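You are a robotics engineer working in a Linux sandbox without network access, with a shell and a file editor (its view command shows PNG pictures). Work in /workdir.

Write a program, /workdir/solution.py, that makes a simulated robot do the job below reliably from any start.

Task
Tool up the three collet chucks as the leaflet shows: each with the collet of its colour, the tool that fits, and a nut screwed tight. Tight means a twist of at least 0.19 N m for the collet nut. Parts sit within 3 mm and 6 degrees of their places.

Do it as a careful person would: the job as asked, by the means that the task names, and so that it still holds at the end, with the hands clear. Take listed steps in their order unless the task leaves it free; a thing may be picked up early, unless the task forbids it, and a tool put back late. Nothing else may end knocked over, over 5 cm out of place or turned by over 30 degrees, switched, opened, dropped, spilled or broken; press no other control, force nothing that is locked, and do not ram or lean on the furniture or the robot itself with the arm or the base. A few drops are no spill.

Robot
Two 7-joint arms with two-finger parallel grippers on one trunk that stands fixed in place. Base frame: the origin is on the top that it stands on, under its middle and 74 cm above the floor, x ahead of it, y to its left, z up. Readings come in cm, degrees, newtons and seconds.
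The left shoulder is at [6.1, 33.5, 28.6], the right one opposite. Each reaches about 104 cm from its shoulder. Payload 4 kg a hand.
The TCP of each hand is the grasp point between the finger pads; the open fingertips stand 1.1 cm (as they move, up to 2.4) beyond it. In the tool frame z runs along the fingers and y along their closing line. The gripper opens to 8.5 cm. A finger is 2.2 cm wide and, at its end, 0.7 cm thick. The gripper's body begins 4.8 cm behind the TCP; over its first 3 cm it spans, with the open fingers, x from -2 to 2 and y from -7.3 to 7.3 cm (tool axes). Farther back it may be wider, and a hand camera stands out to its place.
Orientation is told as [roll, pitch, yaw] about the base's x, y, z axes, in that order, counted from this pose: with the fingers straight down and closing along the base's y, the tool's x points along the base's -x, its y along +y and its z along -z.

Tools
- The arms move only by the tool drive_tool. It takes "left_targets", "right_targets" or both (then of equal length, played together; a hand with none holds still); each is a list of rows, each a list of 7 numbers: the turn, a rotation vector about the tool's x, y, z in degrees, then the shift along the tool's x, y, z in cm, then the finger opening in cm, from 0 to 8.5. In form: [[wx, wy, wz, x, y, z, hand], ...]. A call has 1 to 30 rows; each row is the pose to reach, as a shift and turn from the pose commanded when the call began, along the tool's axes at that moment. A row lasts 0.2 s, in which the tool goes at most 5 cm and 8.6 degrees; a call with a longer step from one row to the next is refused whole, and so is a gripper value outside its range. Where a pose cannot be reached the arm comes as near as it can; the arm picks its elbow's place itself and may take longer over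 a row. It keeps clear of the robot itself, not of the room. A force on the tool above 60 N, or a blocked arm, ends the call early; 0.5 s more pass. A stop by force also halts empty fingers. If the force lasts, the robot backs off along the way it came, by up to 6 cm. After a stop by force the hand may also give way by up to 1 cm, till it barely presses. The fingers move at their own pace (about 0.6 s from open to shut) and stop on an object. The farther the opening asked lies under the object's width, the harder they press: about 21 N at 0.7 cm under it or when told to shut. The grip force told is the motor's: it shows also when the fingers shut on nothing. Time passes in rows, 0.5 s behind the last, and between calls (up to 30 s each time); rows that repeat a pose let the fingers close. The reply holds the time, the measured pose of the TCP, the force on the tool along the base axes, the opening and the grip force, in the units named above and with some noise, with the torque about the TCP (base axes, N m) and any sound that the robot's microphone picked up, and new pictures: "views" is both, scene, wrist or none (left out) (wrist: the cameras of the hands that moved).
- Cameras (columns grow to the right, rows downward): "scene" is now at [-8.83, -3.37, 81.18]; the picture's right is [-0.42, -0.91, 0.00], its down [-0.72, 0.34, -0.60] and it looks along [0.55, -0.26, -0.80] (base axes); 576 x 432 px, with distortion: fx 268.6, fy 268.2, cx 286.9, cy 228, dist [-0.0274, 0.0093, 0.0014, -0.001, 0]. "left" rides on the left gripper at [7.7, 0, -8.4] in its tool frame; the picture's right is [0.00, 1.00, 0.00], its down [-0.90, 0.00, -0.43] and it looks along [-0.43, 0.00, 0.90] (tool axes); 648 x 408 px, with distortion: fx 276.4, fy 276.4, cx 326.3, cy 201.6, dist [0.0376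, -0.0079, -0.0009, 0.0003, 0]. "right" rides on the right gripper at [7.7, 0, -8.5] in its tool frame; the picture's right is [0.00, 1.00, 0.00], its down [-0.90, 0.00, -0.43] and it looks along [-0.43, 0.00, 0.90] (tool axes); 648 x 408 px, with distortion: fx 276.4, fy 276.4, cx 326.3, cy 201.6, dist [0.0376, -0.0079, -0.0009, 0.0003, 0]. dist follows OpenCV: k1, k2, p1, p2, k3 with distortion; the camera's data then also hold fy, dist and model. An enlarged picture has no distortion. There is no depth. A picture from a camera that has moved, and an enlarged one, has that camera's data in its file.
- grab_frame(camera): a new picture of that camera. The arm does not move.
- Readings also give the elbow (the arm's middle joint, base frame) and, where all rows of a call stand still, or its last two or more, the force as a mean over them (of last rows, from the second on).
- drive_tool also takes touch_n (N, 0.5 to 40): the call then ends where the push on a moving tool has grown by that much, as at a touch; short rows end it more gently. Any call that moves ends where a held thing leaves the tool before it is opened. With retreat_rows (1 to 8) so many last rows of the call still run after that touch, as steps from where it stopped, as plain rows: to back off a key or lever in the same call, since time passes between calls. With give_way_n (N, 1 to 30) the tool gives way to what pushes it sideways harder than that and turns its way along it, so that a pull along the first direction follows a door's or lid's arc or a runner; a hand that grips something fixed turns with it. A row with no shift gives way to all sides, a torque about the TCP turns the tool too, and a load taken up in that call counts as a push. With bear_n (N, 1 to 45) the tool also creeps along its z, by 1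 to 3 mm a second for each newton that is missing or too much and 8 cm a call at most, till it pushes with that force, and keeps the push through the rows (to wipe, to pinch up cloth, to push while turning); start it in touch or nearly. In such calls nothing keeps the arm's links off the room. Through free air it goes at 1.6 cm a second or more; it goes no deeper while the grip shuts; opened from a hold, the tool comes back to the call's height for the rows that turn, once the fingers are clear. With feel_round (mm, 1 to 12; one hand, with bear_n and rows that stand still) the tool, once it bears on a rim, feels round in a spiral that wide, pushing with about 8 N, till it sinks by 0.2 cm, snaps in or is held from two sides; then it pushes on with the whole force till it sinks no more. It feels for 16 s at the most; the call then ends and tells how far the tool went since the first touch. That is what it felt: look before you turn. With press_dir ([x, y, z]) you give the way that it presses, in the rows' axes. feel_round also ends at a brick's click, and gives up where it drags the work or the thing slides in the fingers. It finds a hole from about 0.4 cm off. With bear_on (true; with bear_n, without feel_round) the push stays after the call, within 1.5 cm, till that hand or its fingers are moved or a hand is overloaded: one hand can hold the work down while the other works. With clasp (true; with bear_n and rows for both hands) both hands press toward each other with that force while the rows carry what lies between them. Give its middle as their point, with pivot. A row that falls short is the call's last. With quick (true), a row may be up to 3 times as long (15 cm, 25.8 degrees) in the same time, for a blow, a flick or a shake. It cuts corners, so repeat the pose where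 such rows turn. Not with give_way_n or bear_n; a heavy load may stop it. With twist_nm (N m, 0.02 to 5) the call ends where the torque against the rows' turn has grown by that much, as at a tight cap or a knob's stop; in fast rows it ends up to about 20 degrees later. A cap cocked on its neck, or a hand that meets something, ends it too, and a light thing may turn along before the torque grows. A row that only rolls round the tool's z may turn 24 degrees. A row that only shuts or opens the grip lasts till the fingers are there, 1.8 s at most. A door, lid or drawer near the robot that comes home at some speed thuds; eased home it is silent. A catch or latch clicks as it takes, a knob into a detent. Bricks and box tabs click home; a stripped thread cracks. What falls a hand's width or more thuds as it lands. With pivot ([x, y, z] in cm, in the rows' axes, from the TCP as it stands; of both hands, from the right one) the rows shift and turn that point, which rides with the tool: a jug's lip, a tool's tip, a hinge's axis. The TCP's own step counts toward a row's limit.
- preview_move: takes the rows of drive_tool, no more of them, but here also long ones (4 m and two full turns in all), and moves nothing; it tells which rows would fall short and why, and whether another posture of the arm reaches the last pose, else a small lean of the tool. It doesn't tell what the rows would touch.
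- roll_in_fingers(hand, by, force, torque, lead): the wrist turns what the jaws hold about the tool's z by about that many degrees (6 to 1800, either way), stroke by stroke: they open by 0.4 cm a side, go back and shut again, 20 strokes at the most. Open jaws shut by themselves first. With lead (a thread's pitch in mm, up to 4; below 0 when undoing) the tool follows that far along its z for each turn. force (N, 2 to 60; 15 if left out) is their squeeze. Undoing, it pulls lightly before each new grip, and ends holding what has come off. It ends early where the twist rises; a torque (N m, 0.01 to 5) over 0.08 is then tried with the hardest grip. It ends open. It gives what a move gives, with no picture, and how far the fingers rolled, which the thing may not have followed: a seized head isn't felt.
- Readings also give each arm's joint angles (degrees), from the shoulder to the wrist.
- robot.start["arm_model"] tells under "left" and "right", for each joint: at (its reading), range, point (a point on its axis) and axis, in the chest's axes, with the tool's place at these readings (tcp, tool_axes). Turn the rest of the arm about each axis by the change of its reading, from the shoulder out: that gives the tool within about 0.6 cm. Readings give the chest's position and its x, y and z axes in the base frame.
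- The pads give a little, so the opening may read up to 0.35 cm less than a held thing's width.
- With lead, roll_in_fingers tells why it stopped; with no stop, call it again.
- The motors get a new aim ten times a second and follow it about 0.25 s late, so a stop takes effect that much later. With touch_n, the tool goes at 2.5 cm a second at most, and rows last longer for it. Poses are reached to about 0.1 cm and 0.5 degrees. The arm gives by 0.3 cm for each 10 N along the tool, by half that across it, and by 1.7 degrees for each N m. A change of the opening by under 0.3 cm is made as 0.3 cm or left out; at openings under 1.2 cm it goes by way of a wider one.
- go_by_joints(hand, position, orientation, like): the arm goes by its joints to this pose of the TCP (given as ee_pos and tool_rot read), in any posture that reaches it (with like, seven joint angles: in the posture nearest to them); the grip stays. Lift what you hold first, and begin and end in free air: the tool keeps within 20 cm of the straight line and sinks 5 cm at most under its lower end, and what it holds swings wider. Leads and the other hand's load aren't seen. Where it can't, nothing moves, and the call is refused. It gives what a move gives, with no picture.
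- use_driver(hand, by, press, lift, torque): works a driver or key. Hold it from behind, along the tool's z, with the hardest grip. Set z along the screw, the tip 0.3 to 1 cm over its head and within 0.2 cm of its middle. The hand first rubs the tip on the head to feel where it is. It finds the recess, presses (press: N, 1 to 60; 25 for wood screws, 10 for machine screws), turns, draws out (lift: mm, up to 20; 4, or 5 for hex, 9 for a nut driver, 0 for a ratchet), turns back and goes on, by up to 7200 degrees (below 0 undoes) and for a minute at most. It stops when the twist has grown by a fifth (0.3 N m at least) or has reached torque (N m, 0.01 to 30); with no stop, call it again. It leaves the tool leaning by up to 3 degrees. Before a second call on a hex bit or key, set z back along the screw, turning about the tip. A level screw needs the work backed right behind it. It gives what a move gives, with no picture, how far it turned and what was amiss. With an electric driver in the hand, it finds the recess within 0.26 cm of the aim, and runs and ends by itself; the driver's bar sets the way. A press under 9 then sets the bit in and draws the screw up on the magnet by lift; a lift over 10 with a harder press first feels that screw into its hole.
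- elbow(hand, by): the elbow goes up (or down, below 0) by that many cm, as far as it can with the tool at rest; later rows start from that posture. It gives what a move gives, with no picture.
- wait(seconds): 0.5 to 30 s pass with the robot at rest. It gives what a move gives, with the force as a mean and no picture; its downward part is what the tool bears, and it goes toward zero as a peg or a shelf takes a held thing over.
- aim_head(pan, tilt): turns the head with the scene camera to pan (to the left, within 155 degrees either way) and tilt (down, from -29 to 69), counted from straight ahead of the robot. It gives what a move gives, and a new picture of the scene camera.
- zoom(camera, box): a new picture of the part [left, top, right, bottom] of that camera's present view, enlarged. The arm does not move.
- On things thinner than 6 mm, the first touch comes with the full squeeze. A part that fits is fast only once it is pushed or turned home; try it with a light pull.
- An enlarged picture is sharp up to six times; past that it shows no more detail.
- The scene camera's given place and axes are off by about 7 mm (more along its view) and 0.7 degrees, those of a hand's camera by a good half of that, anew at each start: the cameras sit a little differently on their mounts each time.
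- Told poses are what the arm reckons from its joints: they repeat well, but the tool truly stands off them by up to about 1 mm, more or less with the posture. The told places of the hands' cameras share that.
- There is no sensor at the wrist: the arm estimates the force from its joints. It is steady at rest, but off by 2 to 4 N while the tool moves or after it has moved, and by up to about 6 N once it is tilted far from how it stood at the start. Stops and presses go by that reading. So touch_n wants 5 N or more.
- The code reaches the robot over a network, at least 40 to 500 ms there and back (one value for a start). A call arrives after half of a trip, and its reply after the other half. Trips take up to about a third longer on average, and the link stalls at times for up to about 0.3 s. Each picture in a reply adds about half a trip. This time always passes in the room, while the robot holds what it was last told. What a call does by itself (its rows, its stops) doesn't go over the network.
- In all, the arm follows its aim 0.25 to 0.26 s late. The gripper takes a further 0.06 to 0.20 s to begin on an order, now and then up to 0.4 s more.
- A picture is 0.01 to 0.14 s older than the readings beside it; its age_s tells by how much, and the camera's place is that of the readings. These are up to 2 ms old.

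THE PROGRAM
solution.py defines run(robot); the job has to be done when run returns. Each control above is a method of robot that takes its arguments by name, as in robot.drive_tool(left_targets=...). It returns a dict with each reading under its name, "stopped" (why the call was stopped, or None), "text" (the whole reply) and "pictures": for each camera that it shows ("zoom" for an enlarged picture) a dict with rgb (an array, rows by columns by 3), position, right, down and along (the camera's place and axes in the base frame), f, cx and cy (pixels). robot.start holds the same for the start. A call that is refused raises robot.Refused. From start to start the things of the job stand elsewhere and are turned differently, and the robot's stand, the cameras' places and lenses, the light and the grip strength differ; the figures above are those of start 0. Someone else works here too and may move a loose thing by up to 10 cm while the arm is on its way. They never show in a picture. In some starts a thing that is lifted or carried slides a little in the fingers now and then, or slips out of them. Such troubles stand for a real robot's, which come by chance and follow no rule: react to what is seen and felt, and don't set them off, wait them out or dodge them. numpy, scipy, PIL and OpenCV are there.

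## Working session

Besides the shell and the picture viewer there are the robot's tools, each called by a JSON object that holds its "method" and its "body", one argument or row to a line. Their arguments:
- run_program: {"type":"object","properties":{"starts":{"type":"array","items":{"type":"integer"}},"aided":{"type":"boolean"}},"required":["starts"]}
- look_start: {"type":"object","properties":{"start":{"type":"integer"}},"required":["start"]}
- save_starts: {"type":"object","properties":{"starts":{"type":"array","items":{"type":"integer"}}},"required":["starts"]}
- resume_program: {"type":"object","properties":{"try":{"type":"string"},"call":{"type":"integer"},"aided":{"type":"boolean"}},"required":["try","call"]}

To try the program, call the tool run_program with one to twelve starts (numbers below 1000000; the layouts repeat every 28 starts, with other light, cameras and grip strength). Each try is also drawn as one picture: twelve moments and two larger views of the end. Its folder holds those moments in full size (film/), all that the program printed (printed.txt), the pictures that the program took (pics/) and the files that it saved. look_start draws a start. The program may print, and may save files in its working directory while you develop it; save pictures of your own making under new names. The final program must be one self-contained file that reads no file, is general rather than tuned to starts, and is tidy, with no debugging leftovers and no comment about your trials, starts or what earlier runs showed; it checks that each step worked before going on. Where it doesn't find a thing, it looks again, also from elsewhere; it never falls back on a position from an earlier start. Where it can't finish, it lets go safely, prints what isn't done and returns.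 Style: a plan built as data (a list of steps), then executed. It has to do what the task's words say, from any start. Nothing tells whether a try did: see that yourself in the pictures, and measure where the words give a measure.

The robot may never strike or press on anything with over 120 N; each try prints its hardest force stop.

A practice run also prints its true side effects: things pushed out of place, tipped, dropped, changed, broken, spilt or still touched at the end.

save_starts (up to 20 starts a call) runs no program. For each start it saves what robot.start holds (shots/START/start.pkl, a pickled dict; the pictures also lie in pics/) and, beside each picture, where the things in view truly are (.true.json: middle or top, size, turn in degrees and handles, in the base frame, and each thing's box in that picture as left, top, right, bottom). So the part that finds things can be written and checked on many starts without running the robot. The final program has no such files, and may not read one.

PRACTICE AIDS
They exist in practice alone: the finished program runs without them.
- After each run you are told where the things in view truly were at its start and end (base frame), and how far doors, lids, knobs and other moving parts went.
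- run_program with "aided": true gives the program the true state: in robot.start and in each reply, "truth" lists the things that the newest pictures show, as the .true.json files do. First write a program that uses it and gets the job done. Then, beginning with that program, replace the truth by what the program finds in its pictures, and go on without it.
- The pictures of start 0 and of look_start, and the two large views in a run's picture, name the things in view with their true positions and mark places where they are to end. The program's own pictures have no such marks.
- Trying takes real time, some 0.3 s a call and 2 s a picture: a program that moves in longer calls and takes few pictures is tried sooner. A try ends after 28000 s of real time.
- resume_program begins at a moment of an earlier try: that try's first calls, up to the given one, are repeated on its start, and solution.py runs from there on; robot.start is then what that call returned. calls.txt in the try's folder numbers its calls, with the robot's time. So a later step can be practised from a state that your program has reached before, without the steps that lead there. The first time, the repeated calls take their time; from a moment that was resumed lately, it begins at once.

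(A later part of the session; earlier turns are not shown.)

```bash
cd /workdir && sed -n 285,366p src/50_job*; cat src/60_plan*
```

```text
            low, high = np.maximum(pixels.min(0) - 8, 0), np.minimum(pixels.max(0) + 8, head.size)
            corners = grid(*(np.linspace(a, b - s, int(np.ceil((b - a - s) / (0.82 * s))) + 1)
                             for a, b, s in zip(low, high, size)))
            self.scan("scene", [self.rig.enlarge("scene", [*corner, *(corner + size)]) for corner in corners
                                if np.all((pixels > corner) & (pixels < corner + size), 1).any()])

    def search(self, kind):
        """Look for a part with the hands' cameras, first where it is likeliest and the head's can't see."""
        head, solids = self.rig.camera("scene"), self.hiders("scene")
        cells = self.world.cells(2.5, margin=-2).reshape(-1, 3) + UP
        cells = cells[solids.distances(cells)[:, 1:].min(1) > 0.3]
        seen = np.all([self.in_sight(head, solids, cells + shift) for shift in rings((2, 0), count=4)], 0)
        chances = np.where(seen, 0.01, 1.0) / (1 + (norm(cells - self.world.block.place) / 35) ** 4)
        if self.last_seen is not None:
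            chances += np.where(seen, 0.5, 3.0) / (1 + (norm((cells - self.last_seen)[:, :2]) / 12) ** 4)
        for _ in range(14):
            if self.loose(kind):
                return
            target = cells[np.argmax((norm(cells[:, None] - cells) < 8) @ chances * np.sqrt(chances))]
            near = norm(cells - target) < 16
            fixed = Solids(self.world.hulls() + self.rig.mast + [arm.hulls(arm.home)[0] for arm in self.arms])
            options = []
            for arm, distance in product(self.arms, (28, 40)):
                goals, costs = self.viewpoints(arm, target, distance, (-50, -25, 0, 20))
                cameras = [self.rig.camera(arm.side, goals[i]) for i in range(len(costs))]
                shown = np.array([self.in_sight(camera, fixed, cells[near]) for camera in cameras])
                gain = shown @ chances[near] / chances[near].sum()
                costs = np.where(gain > 0.1, costs + 6 * (1 - gain), np.inf)
                options += stations(arm, goals, costs, 0, ROOMY_HAND, self.obstacles(arm))
            try:
                side = self.travel(cheapest(option for option in options if option.cost < 12), 8.5).arm.side
            except Trouble:
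                chances[norm(cells - target) < 9] *= 0.003
                continue
            view = self.rig.look(side)
            self.scan(side, [view])
            shown = self.in_sight(view, self.hiders(side), cells) & (view.pixels_per_cm(cells) > 6)
            chances[shown | (norm(cells - target) < 4)] *= 0.003

    def loose(self, kind):
        return [part for part in self.world.loose if part.kind is kind]

    def locate(self, kind):
        """The loose parts of a kind. If none is known they are sought, in the end with all that is known in doubt."""
        for anew in (False, True):
            if anew and not self.loose(kind):
                self.world.loose, self.disproved = [], []
            misled = sum(part.kind is kind for part in self.disproved) > 1
            for seek in (self.survey, lambda: self.search(kind))[::-1 if misled else 1]:
                if not self.loose(kind):
                    seek()
        if not self.loose(kind):
            raise Trouble(f"no {kind.name} was found")
        return self.loose(kind)

    # --------------------------------------------------------------------------- taking a part

    def floor_under(self, part):
        """What the fingertips have to stay above when they take this part."""
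        if any(norm((part.middle - chuck.place)[:2]) < 1.5 for chuck in self.world.chucks):
            return part.kind.floor
        return max(part.points[:, 2].min() - 0.1, self.world.surface(part.grip))

    def placings(self, arm, held, chuck, solids):
        """Stations from which the held part goes straight down into the chuck, as far as the fingers allow."""
        kind = held.kind
        rot = hand_rotation(YAWS, tilts_for(held, 0))
        goals = Pose(chuck.at(kind.rest + 0.05) - rot @ held.pose.place, rot)
        short = max(kind.floor + 0.25 - lowest_fingertip(goals, kind.grip_width).min(), 0)
        costs = 2 * short + 1.5 * slant(-goals.axis) ** 2
        return stations(arm, goals.shifted(short * UP), costs, chuck.top + 2.5 - kind.rest - short,
                        hand_spheres(wider(kind.grip_width)), solids)

    def free_spots(self, arm, solids):
        """Places on the bench with room around them, in easy reach and not beside the robot."""
        cells = self.world.cells(3, margin=-10).reshape(-1, 3)
        room = np.minimum(solids.distances(cells + UP)[:, 1:].min(1), 12)
        far = np.abs(norm(cells - arm.chain.shoulder) - 58) + 0.6 * norm(cells - self.world.block.place)
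        return cells[np.argsort(far + 2 * np.maximum(20 - cells[:, 0], 0) - 5 * room)[[0, 2, 8]]]

    def restings(self, arm, held, solids):
        """Stations at which the held part is set down on a free spot: upright, or lying, or else as it is held."""
# --------------------------------------------------------------------------------- the plan

# A step is left out if an earlier step of one of the groups that it needs could not be done.
Step = namedtuple("Step", "text group needs action arguments")


def bench_step(text, action, *arguments):
    return Step(text, "bench", {"bench"}, action, arguments)


def chuck_step(text, action, colour, *arguments):
    return Step(text, colour, {"bench", colour}, action, (colour, *arguments))


PLAN = [
    bench_step("map the bench", Job.map_bench),
    *(bench_step(f"calibrate the {side} camera", Job.calibrate, side) for side in ("left", "right")),
    bench_step("measure the fixtures", Job.measure_fixtures),
    bench_step("find the parts", Job.survey),
    *(chuck_step(f"put the {kinds[colour].name} into the {colour} chuck", Job.put, colour, kinds[colour])
      for kinds in (COLLETS, TOOLS) for colour in COLLETS),
    *(step for colour in COLLETS for step in (
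        chuck_step(f"set a nut on the {colour} chuck", Job.put, colour, NUT),
        chuck_step(f"screw the nut of the {colour} chuck tight", Job.screw, colour))),
]
PLAN_END = Step("take the hands away", "end", set(), Job.park, ())
TRIES = 6
ROUNDS = 2


def carry_out(job, step):
    for _ in range(TRIES):
        try:
            step.action(job, *step.arguments)
            return True
        except Exception as trouble:  # Like a mishap, a computation that fails costs one try.
            print(f"{step.text}: {trouble if isinstance(trouble, Trouble) else repr(trouble)}")
            job.recover()
    return False


def run(robot):
    """Go through the plan, and again through what is left: by then what was in the way may have been used."""
    job, left = Job(robot), PLAN
    for _ in range(ROUNDS):
        steps, left = left, []
        for step in steps:
            if any(earlier.group in step.needs for earlier in left) or not carry_out(job, step):
                left.append(step)
    if not carry_out(job, PLAN_END):
        left.append(PLAN_END)
    print("Not done: " + "; ".join(step.text for step in left) if left else "All three chucks are tooled up.")
```

```bash
cd /workdir && cat src/40_arm*
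```

```text
# -------------------------------------------------------------------------------- the robot

def fingertip(opening):
    """How far the fingertips stand beyond the TCP."""
    return np.sqrt(5.7 ** 2 - (opening / 2 - 0.55) ** 2) - 3.26


def finger_spheres(opening):
    """Spheres (x, y, z, radius) in the tool frame that fill a finger: its pad and its links."""
    tip, y = fingertip(opening), opening / 2
    pad = [(x, y + 0.35, tip - 0.33, 0.35) for x in (-0.8, 0, 0.8)]
    pad += [(x, y + 0.75, tip - back, 0.78) for back in (1.3, 2.4, 3.5) for x in (-0.4, 0.4)]
    links = [(x, y + 2.2, tip - 4.7, 1.0) for x in (-0.5, 0.5)]
    links += [(0, y + 1, tip - 5.2, 1.6), (0, y / 2 + 3.2, -5.2, 2.0), (0, 1.5, -6.9, 2.3), (0, 5.2, -8.3, 2.3)]
    return [np.array(group) * [1, side, 1, 1] for side in (1, -1) for group in (pad, links)]


WRIST_SPHERES = np.array([(0, 0, -11, 4.8), (8.3, 0, -9.7, 3.1), (-3.9, 0, -10.2, 3.1), (5, 2.3, -15.2, 4),
                          (5, -2.3, -15.2, 4), (0, 0, -16, 5.5), (0, 0, -21, 6), (0, 0, -26, 7.5)])
LINK_RADIUS = 7.5
LINK_SHARES = np.array([(1 - s, s, 0) for s in (0.4, 0.6, 0.8, 1)] + [(0, 1 - s, s) for s in (0.25, 0.5, 0.75, 1)])
MAST = [rings((5.1, 0), (5.1, 4.8), (3.6, 8.5), count=12), grid([-12, 7.6], [-2.7, 2.7], [8.2, 10.9]),
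        np.vstack([rings((2.2, 10), count=8), rings((2.4, 70), count=8) - 12 * AHEAD])]
HEAD = rings((7, 74), (11, 83), (7, 93), count=8) - 11 * AHEAD
PARK = np.array([0, 0, 38, 0, 114]) * DEG
TOUCH_N = 8.0


def placed(spheres, pose):
    return np.c_[pose.to_world(spheres[:, :3]), spheres[:, 3]]


def hand_spheres(opening, held=None):
    spheres = finger_spheres(opening) + [WRIST_SPHERES]
    if held:
        ring = rings(*((r - 0.3, np.clip(z, 0.3, held.kind.length - 0.3)) for r, z in held.kind.profile), count=6)
        spheres.append(np.c_[held.pose.to_world(ring), np.full(len(ring), 0.3)])
    return np.vstack(spheres)


def euler_zyz(rot, flipped):
    angles = np.stack([np.arctan2(rot[..., 1, 2], rot[..., 0, 2]) + flipped * np.pi,
                       np.arccos(np.clip(rot[..., 2, 2], -1, 1)) * (1 - 2 * flipped),
                       np.arctan2(rot[..., 2, 1], -rot[..., 2, 0]) + flipped * np.pi], -1)
    return (angles + np.pi) % (2 * np.pi) - np.pi


class Chain:
    """An arm's kinematics, for many postures at once."""

    def __init__(self, start, side):
        model = start["arm_model"][side]
        link = pose_of(start["chest position"], start["chest axes"])
        points, axes = [], []
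        for angle, point, axis in zip(np.radians(model["at"]), np.array(model["point"]), unit(np.array(model["axis"]))):
            points.append(link.to_world(point))
            axes.append(link.rot @ axis)
            back = turn_about(axis, -angle)
            link = link.then(Pose(point - back @ point, back))
        self.points, self.axes = np.array(points), np.array(axes)
        self.tool = link.then(pose_of(model["tcp"], model["tool_axes"]))
        self.shoulder = self.points[1]
        self.low, self.high = np.radians(model["range"]).T

    def forward(self, postures):
        """The tool's poses and the joints' points and axes."""
        link, points, axes = Pose(np.zeros(postures.shape[:-1] + (3,))), [], []
        for point, axis, angle in zip(self.points, self.axes, np.moveaxis(postures, -1, 0)):
            rot = turn_about(axis, angle)
            link = link.then(Pose(point - rot @ point, rot))
            points.append(link.place + link.rot @ point)
            axes.append(link.rot @ axis)
        return link.then(self.tool), np.stack(points, -2), np.stack(axes, -2)

    def follow(self, postures, goal, steps=5):
        """The nearest postures at which the tool is at the goal, and whether they are good."""
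        for _ in range(steps):
            tool, points, axes = self.forward(postures)
            error = np.concatenate([goal.place - tool.place, 30 * turn_vector(goal.rot @ inverse(tool.rot))], -1)
            rates = np.concatenate([np.cross(axes, tool.place[..., None, :] - points), 30 * axes], -1)
            step = apply(rates, np.linalg.solve(inverse(rates) @ rates + np.eye(6), error[..., None])[..., 0])
            postures = postures + step / np.maximum(1, np.abs(step).max(-1, keepdims=True) / 0.4)
        return postures, (norm(error) < 0.1) & (self.slack(postures) > 4 * DEG)

    def slack(self, postures):
        return np.minimum(postures - self.low, self.high - postures).min(-1)

    def postures_for(self, goal, swivel, shoulder_flipped, wrist_flipped):
        """Postures of a like arm without sideways offsets, with the elbow swung aside by swivel."""
        upper, fore, hand = norm(np.diff([*self.points[[1, 3, 5]], self.tool.place], axis=0))
        reach = goal.place - hand * goal.axis - self.shoulder
        span, along = norm(reach), unit(reach)
        bend = np.arccos(np.clip((span ** 2 - upper ** 2 - fore ** 2) / (2 * upper * fore), -1, 1))
        rise = np.arccos(np.clip((upper ** 2 + span ** 2 - fore ** 2) / (2 * upper * span), -1, 1))[..., None]
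        out = apply(turn(along * swivel), unit(UP - along[..., 2:] * along))
        x, z = along * np.sin(rise) - out * np.cos(rise), along * np.cos(rise) + out * np.sin(rise)
        upper_arm = np.stack([x, np.cross(z, x), z], -1)
        wrist = inverse(upper_arm @ turn_about(LEFT, bend)) @ goal.rot @ self.tool.rot.T
        angles = [euler_zyz(upper_arm, shoulder_flipped), bend[..., None], euler_zyz(wrist, wrist_flipped)]
        return np.concatenate(angles, -1) * np.sign(self.axes[:, 1] + self.axes[:, 2])

    def link_gaps(self, postures, spheres, solids):
        """The gaps between the arm's links and each solid, and last that between the hand and the arm."""
        tool, joints, _ = self.forward(postures)
        joints = joints[:, [1, 3, 5]]
        links = solids.distances(LINK_SHARES @ joints).min(1) - LINK_RADIUS
        column = self.shoulder * [[1, 1, share] for share in (0.1, 0.4, 0.7, 1)]
        inner = np.concatenate([LINK_SHARES[:3] @ joints, np.broadcast_to(column, (len(joints), 4, 3))], 1)
        centres = tool.place[:, None] + spheres[:, :3] @ inverse(tool.rot)
        own = norm(centres[:, :, None] - inner[:, None]).min(2) - spheres[:, 3] - 6.0
        return np.c_[links, own.min(1)]

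    def gaps(self, postures, spheres, solids):
        hand = hand_gaps(self.forward(postures)[0], spheres, solids)
        return np.minimum(self.link_gaps(postures, spheres, solids), np.c_[hand, np.full(len(hand), np.inf)])


def hand_gaps(tools, spheres, solids):
    """For each pose of the tool, the gap between the hand and each solid."""
    centres = tools.place[:, None] + spheres[:, :3] @ inverse(tools.rot)
    return np.min(solids.distances(centres) - spheres[:, 3:], 1)


class Rig:
    """The robot with its latest readings, its cameras and its arms."""

    def __init__(self, robot):
        self.robot, self.reading = robot, robot.start
        self.arms = [Arm(self, "right"), Arm(self, "left")]
        self.wide = dict(robot.start["pictures"])
        self.mounts = {arm.side: arm.pose.undone().then(told_pose(self.wide[arm.side])) for arm in self.arms}
        self.mast, self.head = [], []
        self.mount_errors = {name: np.zeros(6) for name in ("scene", "right", "left")}

    def call(self, control, **arguments):
        try:
            reply = getattr(self.robot, control)(**arguments)
        except self.robot.Refused as refusal:
            raise Trouble(f"{control} was refused: {refusal}") from refusal
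        if "left_ee_pos" in reply:
            self.reading = reply
        return reply

    def aim_head(self, pan, tilt):
        self.wide["scene"] = self.call("aim_head", pan=pan, tilt=tilt)["pictures"]["scene"]
        *self.mast, self.head = [hull(upright(0, 0, 0, pan * DEG).to_world(piece)) for piece in MAST + [HEAD]]
        return View(self.wide["scene"], self.mount_errors["scene"])

    def camera(self, name, hand=None):
        """A camera as it is now, or as it would be with its hand at that pose."""
        if name == "scene":
            told = told_pose(self.wide[name])
        else:
            told = (hand or next(arm.pose for arm in self.arms if arm.side == name)).then(self.mounts[name])
        return Camera(self.wide[name], told, self.mount_errors[name])

    def hulls(self, camera):
        """The parts of the robot that may stand in a camera's way, and what it holds."""
        arms = [arm.finger_hulls(arm.pose) if arm.side == camera else arm.hulls(arm.posture) for arm in self.arms]
        return self.mast + sum(arms, []) + [hull(arm.load.points) for arm in self.arms if arm.held]

    def look(self, name):
        return View(self.call("grab_frame", camera=name)["pictures"][name], self.mount_errors[name])

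    def zoom(self, name, points, margin):
        """An enlarged picture that shows these points and margin cm around them."""
        camera = self.camera(name)
        pixels = camera.project(points)
        half = np.max((np.ptp(pixels, axis=0) / 2 + margin * camera.pixels_per_cm(points.mean(0))) / camera.size)
        half = np.clip(half, 1 / 12, 1 / 2) * camera.size
        middle = np.clip((pixels.min(0) + pixels.max(0)) / 2, half, camera.size - half)
        return self.enlarge(name, [*(middle - half), *(middle + half)])

    def enlarge(self, name, box):
        picture = self.call("zoom", camera=name, box=[int(round(edge)) for edge in box])["pictures"]["zoom"]
        return View(picture, self.mount_errors[name])


class Arm:
    def __init__(self, rig, side):
        self.rig, self.side = rig, side
        self.chain = Chain(rig.reading, side)
        self.opening = 8.5
        self.held = None  # a Part, with its pose in the tool frame
        self.parked = False
        self.trail = []  # the postures from which it has set out
        self.shunned = []  # poses of the hand that have not served
        # At home the upper arm is upright and the hand is high, at the bearing that it has at the start.
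        bearing = heading(self.pose.place - self.chain.shoulder) * self.chain.axes[0, 2]
        self.home = np.array([bearing, *PARK, self.posture[6]])

    def read(self, name):
        return np.array(self.rig.reading[f"{self.side}_{name}"], float)

    @property
    def pose(self):
        rot = Rotation.from_euler("xyz", self.read("tool_rot") * DEG).as_matrix()
        return Pose(self.read("ee_pos"), rot @ FINGERS_DOWN)

    @property
    def posture(self):
        return self.read("joint angles") * DEG

    @property
    def width(self):
        return float(np.clip(self.read("gripper_width"), 0, 8.5))

    @property
    def spheres(self):
        return hand_spheres(self.width, self.held)

    @property
    def load(self):
        """The held part where it is now."""
        return Part(self.held.kind, self.pose.then(self.held.pose))

    def finger_hulls(self, tool):
        return [hull_of_spheres(placed(group, tool)) for group in finger_spheres(self.width)]

    def hulls(self, posture):
        tool, joints, _ = self.chain.forward(posture)
        links = np.c_[[self.chain.shoulder * [1, 1, 0], *joints[[1, 3, 5]]], [4.8, 4.8, 6, 6]]
        return ([hull_of_spheres(links[i:i + 2]) for i in range(3)]
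                + [hull_of_spheres(placed(WRIST_SPHERES, tool))] + self.finger_hulls(tool))

    def drive(self, rows, **options):
        return self.rig.call("drive_tool", **{f"{self.side}_targets": np.asarray(rows, float).tolist()}, **options)

    def fingers(self, opening):
        self.opening = opening
        self.drive([[0] * 6 + [opening]])

    def rows_to(self, goal, step):
        change = self.pose.undone().then(goal)
        whole = np.concatenate([turn_vector(change.rot) / DEG, change.place])
        count = int(np.clip(1.5 * max(norm(whole[:3]) / 4, norm(whole[3:]) / step), 2, 28))
        share = np.append(np.arange(1, count + 1) / count, [1, 1])
        return np.c_[np.outer(share ** 2 * (3 - 2 * share), whole), np.full(count + 2, self.opening)]

    def glide(self, goal, touch=None, step=1.2):
        """Go straight to a near pose, by at most step cm a row; tells whether the hand got there."""
        self.parked = False
        stopped = self.drive(self.rows_to(goal, step), **({"touch_n": touch} if touch else {}))["stopped"]
        self.check_grip()
        return not stopped and norm(self.pose.place - goal.place) < 0.5

    def rise(self, height):
        return self.glide(self.pose.shifted(height * UP), step=0.8)

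    def swing(self, posture, start=None):
        """Go by the joints to a posture, in stretches that keep near a straight line."""
        self.parked = False
        start, goal = self.posture if start is None else start, self.chain.forward(posture)[0]
        places = self.chain.forward(np.linspace(start, posture, 11))[0].place
        straight = (norm(places - np.linspace(places[0], places[-1], 11)).max() < 12
                    and places[:, 2].min() > places[[0, -1], 2].min() - 2.5)
        if not (straight and self.go_by_joints(goal, posture)):
            if np.abs(posture - start).max() > 12 * DEG:
                self.swing((start + posture) / 2, start)
                return self.swing(posture, (start + posture) / 2)
            self.glide(goal, TOUCH_N)  # Close to the robot's own body, only this kind of move is granted.
        if self.rig.reading["stopped"] or norm(self.pose.place - goal.place) > 2:
            self.check_grip()
            raise Trouble(f"the {self.side} arm was stopped on its way")

    def go_by_joints(self, goal, posture):
        """Tells whether the move was granted."""
        angles = Rotation.from_matrix(goal.rot @ FINGERS_DOWN).as_euler("xyz", degrees=True)
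        try:
            self.rig.call("go_by_joints", hand=self.side, position=goal.place.tolist(),
                          orientation=angles.tolist(), like=(posture / DEG).tolist())
        except Trouble:
            return False
        return True

    def roll(self, degrees, torque):
        """Screw on the nut that is between the fingers; tells what ended it early, or None."""
        return self.rig.call("roll_in_fingers", hand=self.side, by=degrees, force=20, torque=torque,
                             lead=THREAD_LEAD_MM)["stopped"]

    def check_grip(self):
        if self.held and self.width < 0.25:
            kind, self.held = self.held.kind, None
            raise Slipped(f"the {kind.name} slipped out of the fingers")


# --------------------------------------------------------------------------------- planning

# A station is a pose at which the hand works, with the posture in which the arm waits above it.
Station = namedtuple("Station", "cost arm goal posture")

TOUCH_GAP = 0.12
TRAVEL_GAPS = (2.5, 2.5, 2.0, 1.5, 1.0)
RANDOM = np.random.default_rng(0)


def nearness(gaps):
    """A cost for coming near solids, which is endless where the gap is too small."""
    return np.where(gaps < TOUCH_GAP, np.inf, np.maximum(1 / (np.maximum(gaps, 0) + 0.6) - 0.15, 0)).sum(-1)


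def descent_gaps(goals, rise, spheres, solids):
    heights = np.linspace(0, rise, int(rise / 1.5) + 1)
    return np.min([hand_gaps(goals.shifted(height * UP), spheres, solids) for height in heights], 0)


def stations(arm, goals, costs, rise, spheres, solids):
    """The best ways to come straight down by rise onto one of the goals, cheapest first."""
    chain = arm.chain
    hovers = goals.shifted(rise * UP)
    for shunned in arm.shunned:
        alike = norm(turn_vector(goals.rot @ shunned.rot.T)) < 25 * DEG
        costs = costs + 2.5 * alike * (norm(goals.place - shunned.place) < 2)
    options = list(product(np.array([0, -20, 20, -40, 40, -65, 65]) * DEG, (0, 1), (0, 1)))
    postures = np.array([chain.postures_for(hovers, *option) for option in options])
    strain = (np.array([abs(swivel) + 0.5 * wrist_flipped for swivel, _, wrist_flipped in options])[:, None]
              + 0.25 * np.abs(postures[..., :3:2]).sum(-1) + 0.12 * np.abs(postures - arm.posture).sum(-1)
              + 2 * ramp(chain.slack(postures), 25 * DEG, 0))
    strain[chain.slack(postures) < 2 * DEG] = np.inf
    index = np.flatnonzero(np.isfinite(strain.min(0) + costs))
    if not len(index):
        return []
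    total = np.full(len(goals.place), np.inf)
    total[index] = costs[index] + nearness(descent_gaps(goals[index], rise, spheres, solids))
    total = total + strain
    option, index = np.unravel_index(np.argsort(total, None)[:min(150, np.isfinite(total).sum())], total.shape)
    if not len(index):
        return []
    above, good_above = chain.follow(postures[option, index], hovers[index])
    below, good_below = chain.follow(above, goals[index])
    gaps = np.minimum(chain.link_gaps(above, spheres, solids), chain.link_gaps(below, spheres, solids))
    total = np.where(good_above & good_below, total[option, index] + 3 * nearness(gaps), np.inf)
    return [Station(total[i], arm, goals[index[i]], above[i]) for i in np.argsort(total)[:6] if np.isfinite(total[i])]


def route(arm, goal, solids):
    """Postures between which straight lines in joint space lead clear of everything to the goal."""
    chain, start, spheres = arm.chain, arm.posture, arm.spheres
    least = chain.gaps(np.array([start, goal]), spheres, solids).min(0) - 0.3
    least = np.where(least > 0, np.maximum(0.8 * least, least - 0.5), least)

    def clear(a, b):
        count = int(np.abs(b - a) @ [80, 90, 60, 60, 35, 35, 12] / 3) + 3
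        way = np.linspace(a, b, count)
        samples = way[count // 12::count // 6 + 1]
        return all(np.all(chain.gaps(postures, spheres, solids) >= least) for postures in (samples, way))

    def lifted(posture):
        tool = chain.forward(posture)[0]
        inward = unit((chain.shoulder - tool.place) * [1, 1, 0])
        shifts = np.array([up * UP + back * inward for up, back in ((5, 0), (11, 0), (8, 8), (20, 4), (30, 12))])
        postures, good = chain.follow(np.tile(posture, (len(shifts), 1)), Pose(tool.place + shifts, tool.rot), 8)
        return list(postures[good])

    nodes = [start, goal] + lifted(start) + lifted(goal) + arm.trail[-5:]
    nodes += [np.array([end[0], *PARK, end[6]]) for end in (start, goal, (start + goal) / 2)]
    for gap in TRAVEL_GAPS:
        postures, least = np.array(nodes), np.minimum(least, gap)
        good = np.all(chain.gaps(postures, spheres, solids) >= least, 1) & (chain.slack(postures) > 0)
        postures = np.vstack([postures[:2], postures[2:][good[2:]]])
        lengths = np.abs(postures[:, None] - postures) @ [1, 1, 1, 1, 0.5, 0.5, 0.3] + 0.3
        checked = set()
        for _ in range(120):
            before = dijkstra(lengths, indices=0, return_predecessors=True)[1]
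            if before[1] < 0:
                break
            path = [1]
            while path[0]:
                path.insert(0, before[path[0]])
            blocked = next((edge for edge in zip(path, path[1:])
                            if edge not in checked and not clear(*postures[list(edge)])), None)
            if blocked is None:
                return postures[path[1:]]
            checked.update(zip(path[:path.index(blocked[0])], path[1:]))
            lengths[blocked] = lengths[blocked[::-1]] = np.inf
        nodes += list(RANDOM.choice(postures, 25) + RANDOM.normal(0, 0.35, (25, 7)))
    raise Trouble(f"no clear way for the {arm.side} arm")
```

```bash
cd /workdir && cat src/10_parts*; cat dev/t21.py; cat dev/t27.py; cat dev/hook.py
```

```text
# ------------------------------------------------------------------------------- the parts

# An outline is the edge of the convex hull of its points. The cue names the picture in which the
# inside is brighter than the outside. Where the thing's own body hides it, it is not looked for.
Outline = namedtuple("Outline", "points cue body", defaults=(None,))


def outlines_of(*pieces):
    """The outlines of a body of revolution; each piece is a cue and then pairs of radius and height."""
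    body = Solids([hull(rings(*profile, count=16)) for _, *profile in pieces if len(profile) > 1])
    return [Outline(rings(*profile), cue, body) for cue, *profile in pieces]


FLANGE_TOP = 6.77
RIM_HEIGHT = 9.4
CAP_HEIGHT = 10.6
THREAD_LEAD_MM = 1.5

BLOCK_SIZE = np.array([28.0, 8.6, 5.0])
STAND_SIZE = np.array([17.0, 11.0, 1.8])
STAND_HOLE_FLOOR = 0.4
LEAN_IN_HOLE = 9 * DEG
LEAN_ON_TAB = 20 * DEG
LEAFLET_WIDTH, LEAFLET_DEPTH, LEAFLET_HEIGHT, LEAFLET_LEAN = 42.0, 19.3, 26.5, 15.0
LEAFLET_SHAPE = np.array([[x, y, z] for x in (-LEAFLET_WIDTH / 2, LEAFLET_WIDTH / 2) for y, z in (
    (0, 0), (0, 0.5), (LEAFLET_LEAN - 0.2, LEAFLET_HEIGHT), (LEAFLET_LEAN + 0.2, LEAFLET_HEIGHT), (LEAFLET_DEPTH, 0))])

# A chuck's place is the middle of the top of its dark flange.
CHUCK_ROW = grid([-9.5, 0, 9.5], [0], [FLANGE_TOP])
NOSE_PROFILE = ((1.62, 0), (1.62, RIM_HEIGHT - FLANGE_TOP))
FLANGE_PROFILE = ((2.19, 0), (2.29, -0.17), (2.29, -1.5), (2.25, BLOCK_SIZE[2] - FLANGE_TOP))
FLANGE = outlines_of(("dark", *FLANGE_PROFILE), ("any", *NOSE_PROFILE))[0]
BAND = rings((1.62, 0.38))


@dataclass(frozen=True, eq=False)
class Kind:
    """A body of revolution; heights count from its foot."""
    name: str
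    mark: str           # the colour by which it is found ...
    mark_height: float  # ... and where that is
    outlines: list      # the first is that of the coloured piece
    stands: bool        # whether it can stand on its ends
    lying: float        # slant of its axis when it lies on its side
    grip_height: float
    grip_width: float
    bite: float         # how far the fingertips reach past the grip height
    rest: float         # height of its foot when it has been set into a chuck
    floor: float        # what the fingertips stay above when they put it there
    play: float         # how far off the chuck's axis it may go in
    upturned: object = None  # the same kind with another mark, if the usual one is hidden when it is upside down

    @cached_property
    def profile(self):
        points = np.vstack([outline.points for outline in self.outlines])
        return np.unique(np.c_[norm(points[:, :2]), points[:, 2]].round(2), axis=0)

    @cached_property
    def fine_profile(self):
        heights = np.linspace(0, self.length, int(self.length / 0.25))
        return np.c_[np.interp(heights, *self.profile[np.argsort(self.profile[:, 1])].T[::-1]), heights]

    @property
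    def radius(self):
        return self.profile[:, 0].max()

    @property
    def length(self):
        return self.profile[:, 1].max()


def collet(colour, bore_radius):
    cap = (colour, (0.964, 2.8), (0.964, 3.18), (0.82, 3.4))
    cone = ("any", (0.89, 0), (1.255, 2.55), (1.255, 2.74), (0.964, 2.8))
    kind = Kind(f"{colour} collet", colour, 3.1, outlines_of(cap, cone), stands=True, lying=82 * DEG,
                grip_height=2.6, grip_width=2.5, bite=0.8, rest=7.2, floor=RIM_HEIGHT, play=0.15)
    foot = outlines_of(("any", (0.81, 0), (0.895, 0.085)), ("black", (bore_radius, 0)), cone, cap)
    return replace(kind, upturned=replace(kind, mark="pale", mark_height=0.0, outlines=foot))


def tool(name, mark, shank_radius, head, *nose):
    shank = ("any", (shank_radius - 0.04, 0), (shank_radius, 0.04), (shank_radius, 4.5))
    radius = max(head[1:])[0]
    return Kind(name, mark, 5.4, outlines_of(head, shank, *nose), stands=False,
                lying=np.pi / 2 - (radius - shank_radius) / 4.6,
                grip_height=5.25, grip_width=2 * radius, bite=0.7, rest=6.6, floor=CAP_HEIGHT, play=0.05)


# A nut is set on the start of the thread, and goes down to NUT_SEAT when it is screwed on.
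NUT = Kind("nut", "dark", 1.0, outlines_of(("dark", (2.0, 0), (2.03, 0.25), (2.03, 1.91), (1.96, 2.0)),
                                           ("any", (1.12, 2.0)), ("any", (1.65, 0))), stands=True, lying=90 * DEG,
           grip_height=1.0, grip_width=4.15, bite=0.6, rest=9.2, floor=FLANGE_TOP, play=0.08)
NUT_SEAT = 8.6

# What the leaflet shows: by the colour of the chuck, its collet and the tool whose shank fits that.
COLLETS = {"yellow": collet("yellow", 0.3), "green": collet("green", 0.4), "red": collet("red", 0.5)}
TOOLS = {
    "yellow": tool("grinding point", "pink", 0.29, ("pink", (0.67, 4.5), (0.73, 4.62), (0.73, 6.2), (0.25, 6.97))),
    "green": tool("deburring brush", "blue", 0.39, ("blue", (0.45, 4.35), (0.73, 4.63), (0.73, 6.0), (0.65, 6.95))),
    "red": tool("edge finder", "dark", 0.49, ("black", (0.62, 4.4), (0.68, 4.43), (0.68, 5.96), (0.62, 6.0)),
                ("bright", (0.48, 6.01)), ("any", (0.48, 6.0), (0.48, 6.44)), ("any", (0.195, 6.44), (0.195, 7.0))),
}
KINDS = [*COLLETS.values(), *TOOLS.values(), NUT]


exec(open('dev/t0.py').read())
import time
def err(d,p):
    t=tru(d,p.kind,p.middle); return '%s %s sl%.0f'%(p.kind.name,p.middle.round(1),slant(p.pose.axis)/DEG)+(' ERR %s tilt %s'%((p.middle-t['centre']).round(2),t['tilt']) if t else '')
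def scancase(c,kinds=None):
    d=case(glob.glob('runs/'+c+'_scan.pkl')[0]); j=d['job']; cam=d['args'][0][1]; S=j.hiders(cam); views=[View(p,j.rig.mount_errors[cam]) for p in d['args'][1][1]]
    for kind in j.missing():
        t0=time.time(); sp=[(v,s) for v in views for col in [kind.mark]+['pale']*bool(kind.upturned) for s in patches(v,kind,col,j.world,S)]
        found=apart(g for g in [recognise(v,kind,s,j.world,S) for v,s in sp] if g.sure>0.25)
        print(c,cam,kind.name,len(sp),'%.1fs'%(time.time()-t0),['%.2f %s'%(g.sure,err(d,g.part)) for g in found[:3]])
def lookcase(c):
    d=case(glob.glob('runs/'+c+'_look_again.pkl')[0]); j=d['job']; side=d['args'][0][1]; part=j.world.loose[d['args'][1][2]]
    v=View(d['pics'][0][1],j.rig.mount_errors[side]); S=j.hiders(side,without=[part]); t0=time.time()
    g=recognise(v,part.kind,part.mark,j.world,S); print(c,'%.2f'%g.sure,g.part and err(d,g.part),len(propped_poses(v,part.kind,part.mark,j.world)),'%.1fs'%(time.time()-t0))
if __name__=='__main__':
    for c in ('016_start16/c146','016_start16/c149','016_start16/c153','016_start18/c136','016_start18/c138','016_start18/c145','016_start21/c296'): scancase(c)
    for c in ('016_start21/c302','016_start21/c305'): lookcase(c)
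exec(open('dev/t21.py').read().split("if __name__")[0])
def byn(run,what): return sorted(glob.glob(f'runs/{run}/c*_{what}.pkl'),key=lambda f:int(f.split('/c')[1].split('_')[0]))
def blockers(j,part,opening,tilts=TILTS):
    names=['bench','wall','leaflet','stand','block']
    for arm in j.arms[:1]:
        S=j.obstacles(arm); rows=[]
        for tilt in tilts:
            goals,costs=grasps(part,YAWS,tilt,j.floor_under(part)); g=descent_gaps(goals,HOVER,hand_spheres(opening),S)
            for i in range(len(YAWS)): rows.append((g[i].min(),round(tilt/DEG),round(YAWS[i]/DEG),int(g[i].argmin()),round(costs[i],1)))
        for r in sorted(rows,reverse=True)[:8]: print('%.2f'%r[0],r[1:])
if __name__=='__main__':
    d=case(byn('027_start69','scan')[-1]); j=d['job']; print([(t['centre'],t['tilt']) for t in d['truth'] if 'nut' in t['name']], j.world.loose, j.world.leaflet.to_local(np.array([34.5,11.2,0])), j.world.block.to_local(np.array([34.5,11.2,0])))
    part=Part(NUT,upright(34.5,11.2,0)); j.world.loose=[]
    blockers(j,part,wider(NUT.grip_width))
    j.world.loose=[part]; print(j.plan_pick([part],j.restings), j.plan_pinch([part]))


# ===== development hook =====
import pickle, time, traceback, os
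np.set_printoptions(precision=2, suppress=True, linewidth=200)
_log = open('log.txt', 'w'); _S = {'n': 0, 'pic': 0, 'truth': [], 'job': None}
def log(*a): print('[%d %.0fs]' % (_S['n'], _S['job'].rig.reading['t'] if _S['job'] else 0), *a, file=_log, flush=True)
_call = Rig.call
def _c(self, control, **k):
    _S['n'] += 1
    if _S['n'] > CAP: raise RuntimeError('call cap')
    try: r = _call(self, control, **k)
    except Trouble as t: _S['n'] -= 1; log('REFUSED', t, {a: np.round(b, 0) if a != 'hand' else b for a, b in k.items() if a in ('hand', 'position', 'orientation', 'like')}); raise
    if r.get('truth') is not None: _S['truth'] = r['truth']
    if r.get('pictures'):
        _S['last'] = list(r['pictures'].values())[0]
        for m in _S['pics']: m.append((k, _S['last']))
    for t in r.get('truth') or []:
        key = t['name'] if 'nut' not in t['name'] else tuple(np.round(t['centre']))
        _S['all'][key] = dict(t, n=_S['n'])
    side = k.get('hand') or next((s for s in ('left', 'right') if s + '_targets' in k), None)
    ex = [x for x in r['text'].split('\n') if not x.startswith(('left_', 'right_', 'chest', 'head pan', 't:', 'right joints allow', 'left joints allow', 'stopped: None'))]
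    if side:
        log('  ', control[:5], side[0], r[side + '_ee_pos'], r[side + '_tool_rot'], 'w', r[side + '_gripper_width'], 'F', r[side + '_force'], 'T', r[side + '_ft_torque'][2], 'q', np.round(r[side + '_joint angles']).astype(int), ex or '')
    for arm in self.arms:
        if arm.held and side and _S['truth']:
            t = tru(arm.held.kind, arm.load.middle)
            if t: log('  INHAND', t['name'], 'true-believed', arm.pose.rot.T @ (t['centre'] - arm.load.middle), 'dz %.2f' % (t['centre'][2] - arm.load.middle[2]), 'tilt', t['tilt'], 'vs %.0f' % (slant(arm.load.pose.axis) / DEG))
    return r
_gl = Arm.glide
def _g(self, goal, *a, **k):
    p0 = self.pose; r = _gl(self, goal, *a, **k)
    if r: log('  GL', self.side[0], goal.place - p0.place, self.pose.place - goal.place, turn_vector(self.pose.rot @ goal.rot.T) / DEG)
    return r
Arm.glide = _g
Rig.call = _c
def tru(kind, near):
    m = [t for t in _S['truth'] if t['name'].endswith(kind.name)]
    return min(m, key=lambda t: norm(np.array(t['centre']) - near)) if m else None
def vs(part):
    t = tru(part.kind, part.middle)
    return '%s %s sl%.1f' % (part.kind.name, part.middle, slant(part.pose.axis) / DEG) + (' ERR %s tilt %s' % (part.middle - t['centre'], t['tilt']) if t else '')
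def overlay(tag, view, items, keep=None):
    im = np.ascontiguousarray(view.rgb[..., ::-1].astype(np.uint8))
    for outs, pose in items:
        for o in outs:
            for p in trace(view, o, pose, Solids([BENCH_TOP]), 0.15)[1]: cv2.circle(im, tuple(int(x * 16) for x in p), 12, (255, 0, 255), -1, cv2.LINE_AA, 4)
    cv2.imwrite('o%03d_%s.jpg' % (_S['n'], tag), im)
    if KEEP: pickle.dump(dict(pic=_S['last'], items=[(p.place, p.rot) for _, p in items], truth=_S['truth'], errs=_S['job'].rig.mount_errors, read={k: v for k, v in _S['job'].rig.reading.items() if k not in ('pictures', 'text', 'arm_model')}, keep=keep), open('k%03d_%s.pkl' % (_S['n'], tag), 'wb'))
_zoom = Rig.zoom
def _z(self, *a):
    _S['view'] = _zoom(self, *a); return _S['view']
Rig.zoom = _z
def after(name, f):
    g = getattr(Job, name)
    def w(self, *a, **k):
        t0 = time.process_time(); r = g(self, *a, **k); _S['cpu'] = time.process_time() - t0; f(self, r, *a, **k); return r
    w.__name__ = name; setattr(Job, name, w)
    for i, s in enumerate(PLAN):
        if s.action is g: PLAN[i] = s._replace(action=w)
after('calibrate', lambda j, r, side: log('CAL', side, {k: np.append(v[:3], v[3:] / DEG) for k, v in j.rig.mount_errors.items()}, 'block', j.world.block.place, heading(j.world.block.rot[:, 0]) / DEG, [c.colour for c in j.world.chucks], 'leaflet', j.world.leaflet.to_world([0, LEAFLET_DEPTH / 2, 0]), 'wall', j.world.wall(), len(j.sightings)))
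after('survey', lambda j, r: log('SURVEY', [(p.kind.name, p.middle.round(1).tolist(), round(slant(p.pose.axis) / DEG)) for p in j.world.loose], 'missing', [k.name for k in j.missing()]))
for _n in ('plan_pick', 'plan_pinch'): after(_n, lambda j, r, *a: r and log('PLAN', vs(r[0]), r[1][0].arm.side, 'ROUGH %.1f' % r.opening if r.rough else '', 'cost %.1f tilt %.0f cpu %.1f' % (r[1][0].cost, slant(-r[1][0].goal.axis) / DEG, _S['cpu'])))
after('travel', lambda j, r, *a: log('AT cost %.1f cpu %.1f' % (r.cost, _S['cpu'])))
def _la(j, r, arm, part): log('LOOK', r, vs(part), 'sure %.2f' % _S.get('sure', 0)); overlay('look', _S['view'], [(part.look.outlines, part.pose)], part.kind.name)
after('look_again', _la)
def _mh(j, r, arm, *a):
    view = _S['view']
    p = Part(arm.held.kind, arm.pose.then(arm.held.pose)); log('HELD', vs(p), 'in hand', arm.held.pose.place, arm.held.pose.axis, 'sure %.2f' % _S.get('sure', 0)); overlay('held', view, [(p.kind.outlines, p.pose)], p.kind.name)
after('measure_held', _mh)
after('find_chuck', lambda j, r, cam, view, chuck, reach: log('CHUCK', cam, chuck.colour, r))
def _in(j, r, cam, chuck, kinds): log('INSPECT', cam, chuck.colour, r and vs(r), 'sure %.2f' % _S.get('sure', 0)); overlay('insp', _S['view'], [(r.kind.outlines, r.pose)] if r else [], (r.kind if r else kinds[0]).name)
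after('inspect', _in)
def _gr(j, r, arm, pick): part = pick.part; log('GRIP', r, vs(part), 'sure %.2f' % _S.get('sure', 0), arm.held and arm.held.pose.place); overlay('grip', _S['view'], [(part.look.outlines, part.pose)], part.kind.name)
after('grip', _gr)
after('scan', lambda j, r, cam, views: log('SCAN', cam, [vs(p) for p in j.world.loose if cam != 'scene' or _S['n'] > 40][-2:], 'missing', [k.name for k in j.missing()], 'cpu %.1f' % _S['cpu']))
def _sure(name):
    g = globals()[name]
    def w(*a, **k):
        r = g(*a, **k); _S['sure'] = r.sure; return r
    globals()[name] = w
for _n in ('surest', 'settle'): _sure(_n)
_init = Job.__init__
def _i(self, robot): _init(self, robot); _S['job'] = self
Job.__init__ = _i
_carry = carry_out
def carry_out(job, step):
    i = [s.text for s in PLAN + [PLAN_END]].index(step.text)
    if i > LAST or i < FIRST: return True
    log('STEP', i, step.text)
    ok = _carry(job, step)
    if EXTRA and i == LAST: EXTRA(job)
    return ok
_print = print
def print(*a, **k):
    if 'file' not in k: log('PRINT', *a)
    _print(*a, **k)
_run = run
def run(robot):
    t0 = time.process_time()
    try: _run(robot)
    except Exception: log(traceback.format_exc()); _print(traceback.format_exc()[-900:])
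    log('END cpu %.0f' % (time.process_time() - t0))
def _P(p): return None if p is None else (p.place, p.rot)
def _Q(p): return p and (p.kind.name, _P(p.pose))
def state(j):
    w, g = j.world, j.rig
    return dict(poses={n: _P(getattr(w, n)) for n in ('bench', 'block', 'stand', 'leaflet')}, size=w.bench_size, doubt=w.doubt,
        chucks=[(c.colour, c.place, [_Q(p) for p in c.parts]) for c in w.chucks], loose=[_Q(p) for p in w.loose], disproved=[_Q(p) for p in j.disproved], last_seen=j.last_seen,
        read={k: v for k, v in g.reading.items() if k not in ('pictures', 'text', 'arm_model', 'truth')}, held=[_Q(a.held) for a in j.arms], parked=[a.parked for a in j.arms], opening=[a.opening for a in j.arms], mast=g.mast, head=g.head, errs=dict(g.mount_errors),
        scene={k: v for k, v in g.wide['scene'].items() if k != 'rgb'})
_S['pics'] = []
_vi = View.__init__
def _v(self, picture, e): _vi(self, picture, e); self.raw = picture
View.__init__ = _v
def case(name):
    g = getattr(Job, name)
    def w(self, *a, **k):
        st = state(self); n = _S['n']; mine = []; _S['pics'].append(mine); tr = list(_S['truth'])
        a_ = [x.part if isinstance(x, Pick) else x for x in a]
        args = [('arm', x.side) if isinstance(x, Arm) else ('part', _Q(x), x in self.world.loose and self.world.loose.index(x)) if isinstance(x, Part) else ('chuck', x.colour) if isinstance(x, Chuck) else ('view', x.raw) if isinstance(x, View) else ('views', [v.raw for v in x]) if isinstance(x, list) and x and isinstance(x[0], View) else ('kinds', [q.name for q in x]) if isinstance(x, list) else ('raw', x) for x in a_]
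        try: return g(self, *a, **k)
        finally:
            _S['pics'].remove(mine) if _S['pics'][-1] is not mine else _S['pics'].pop()
            if CASES: pickle.dump(dict(state=st, args=args, pics=mine, truth=list(_S['all'].values()), now=_S['truth']), open('c%03d_%s.pkl' % (n, name), 'wb'))
    w.__name__ = name; setattr(Job, name, w)
for _n in ('scan', 'look_again', 'grip', 'inspect', 'measure_held'): case(_n)
_S['all'] = {}
CASES, FIRST = True, 0
KEEP, LAST, EXTRA, CAP, DROP, DROP2 = False, 99, None, 700, 0, 0
after('measure_fixtures', lambda j, r: log('FIX stand', j.world.stand.place, heading(j.world.stand.rot[:, 0]) / DEG))
_rng = np.random.default_rng(int(time.time() * 1000) % 100000); _dropped = []
def _drop(job, arm, far):
    key = (arm.held.kind, sum(len(c.parts) for c in job.world.chucks))
    if key in _dropped: return
    _dropped.append(key); log('FORCED DROP', arm.held.kind.name)
    d = _rng.uniform(-1, 1, 2) * far
    arm.glide(Pose(arm.pose.place + [*d, 0], turn(_rng.normal(0, 5, 3) * DEG) @ arm.pose.rot))
    arm.fingers(arm.held.kind.grip_width + 1); arm.fingers(0); arm.check_grip()
_take = Job.take
def _t(self, kind, chuck):
    arm = _take(self, kind, chuck)
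    if _rng.random() < DROP: _drop(self, arm, 1.5)
    return arm
Job.take = _t
_align = Job.align
def _a(self, arm, chuck, foot):
    if _rng.random() < DROP2 and arm.load.pose.place[2] > foot[2] + 1: _drop(self, arm, 3)
    return _align(self, arm, chuck, foot)
Job.align = _a


_KN = {k.name: k for k in KINDS}
def _Pp(p): return p and Pose(*p)
def _Qq(q): return q and Part(_KN[q[0]], Pose(*q[1]))
def restore(job, st):
    w, g = job.world, job.rig
    for n, p in st['poses'].items(): setattr(w, n, _Pp(p))
    w.bench_size, w.doubt = st['size'], st['doubt']; w.chucks = [Chuck(c, p, [_Qq(q) for q in ps]) for c, p, ps in st['chucks']]
    w.loose = [_Qq(q) for q in st['loose']]; job.disproved = [_Qq(q) for q in st['disproved']]; job.last_seen = st['last_seen']
    g.reading = st['read']; g.mast, g.head, g.mount_errors = st['mast'], st['head'], st['errs']; g.wide['scene'] = dict(g.wide['scene'], **st['scene'])
    for a, h, p, o in zip(job.arms, st['held'], st['parked'], st['opening']): a.held, a.parked, a.opening = _Qq(h), p, o
    return job
def RESUME(*cases):
    """cases: (run/cNNN, first step, last step[, function]); the one whose readings fit the resumed moment is used."""
    import glob
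    def _i2(self, robot):
        global FIRST, LAST
        sts = [pickle.load(open(glob.glob('/workdir/runs/' + c[0] + '*.pkl')[0], 'rb'))['state'] for c in cases]
        k = int(np.argmin([sum(norm(np.subtract(st['read'][s + '_ee_pos'], robot.start[s + '_ee_pos'])) for s in ('left', 'right')) + abs(st['read']['t'] - robot.start['t']) for st in sts]))
        class R: pass
        r = R(); r.start = pickle.load(open('/workdir/shots/%d/start.pkl' % (int(cases[k][0].split('start')[1].split('/')[0]) % 28), 'rb'))
        _init(self, r); self.rig.robot = robot; _S['job'] = self
        restore(self, sts[k]); FIRST, LAST = cases[k][1:3]; log('RESUMED', cases[k][0])
        if len(cases[k]) > 3: cases[k][3](self)
    Job.__init__ = _i2
```

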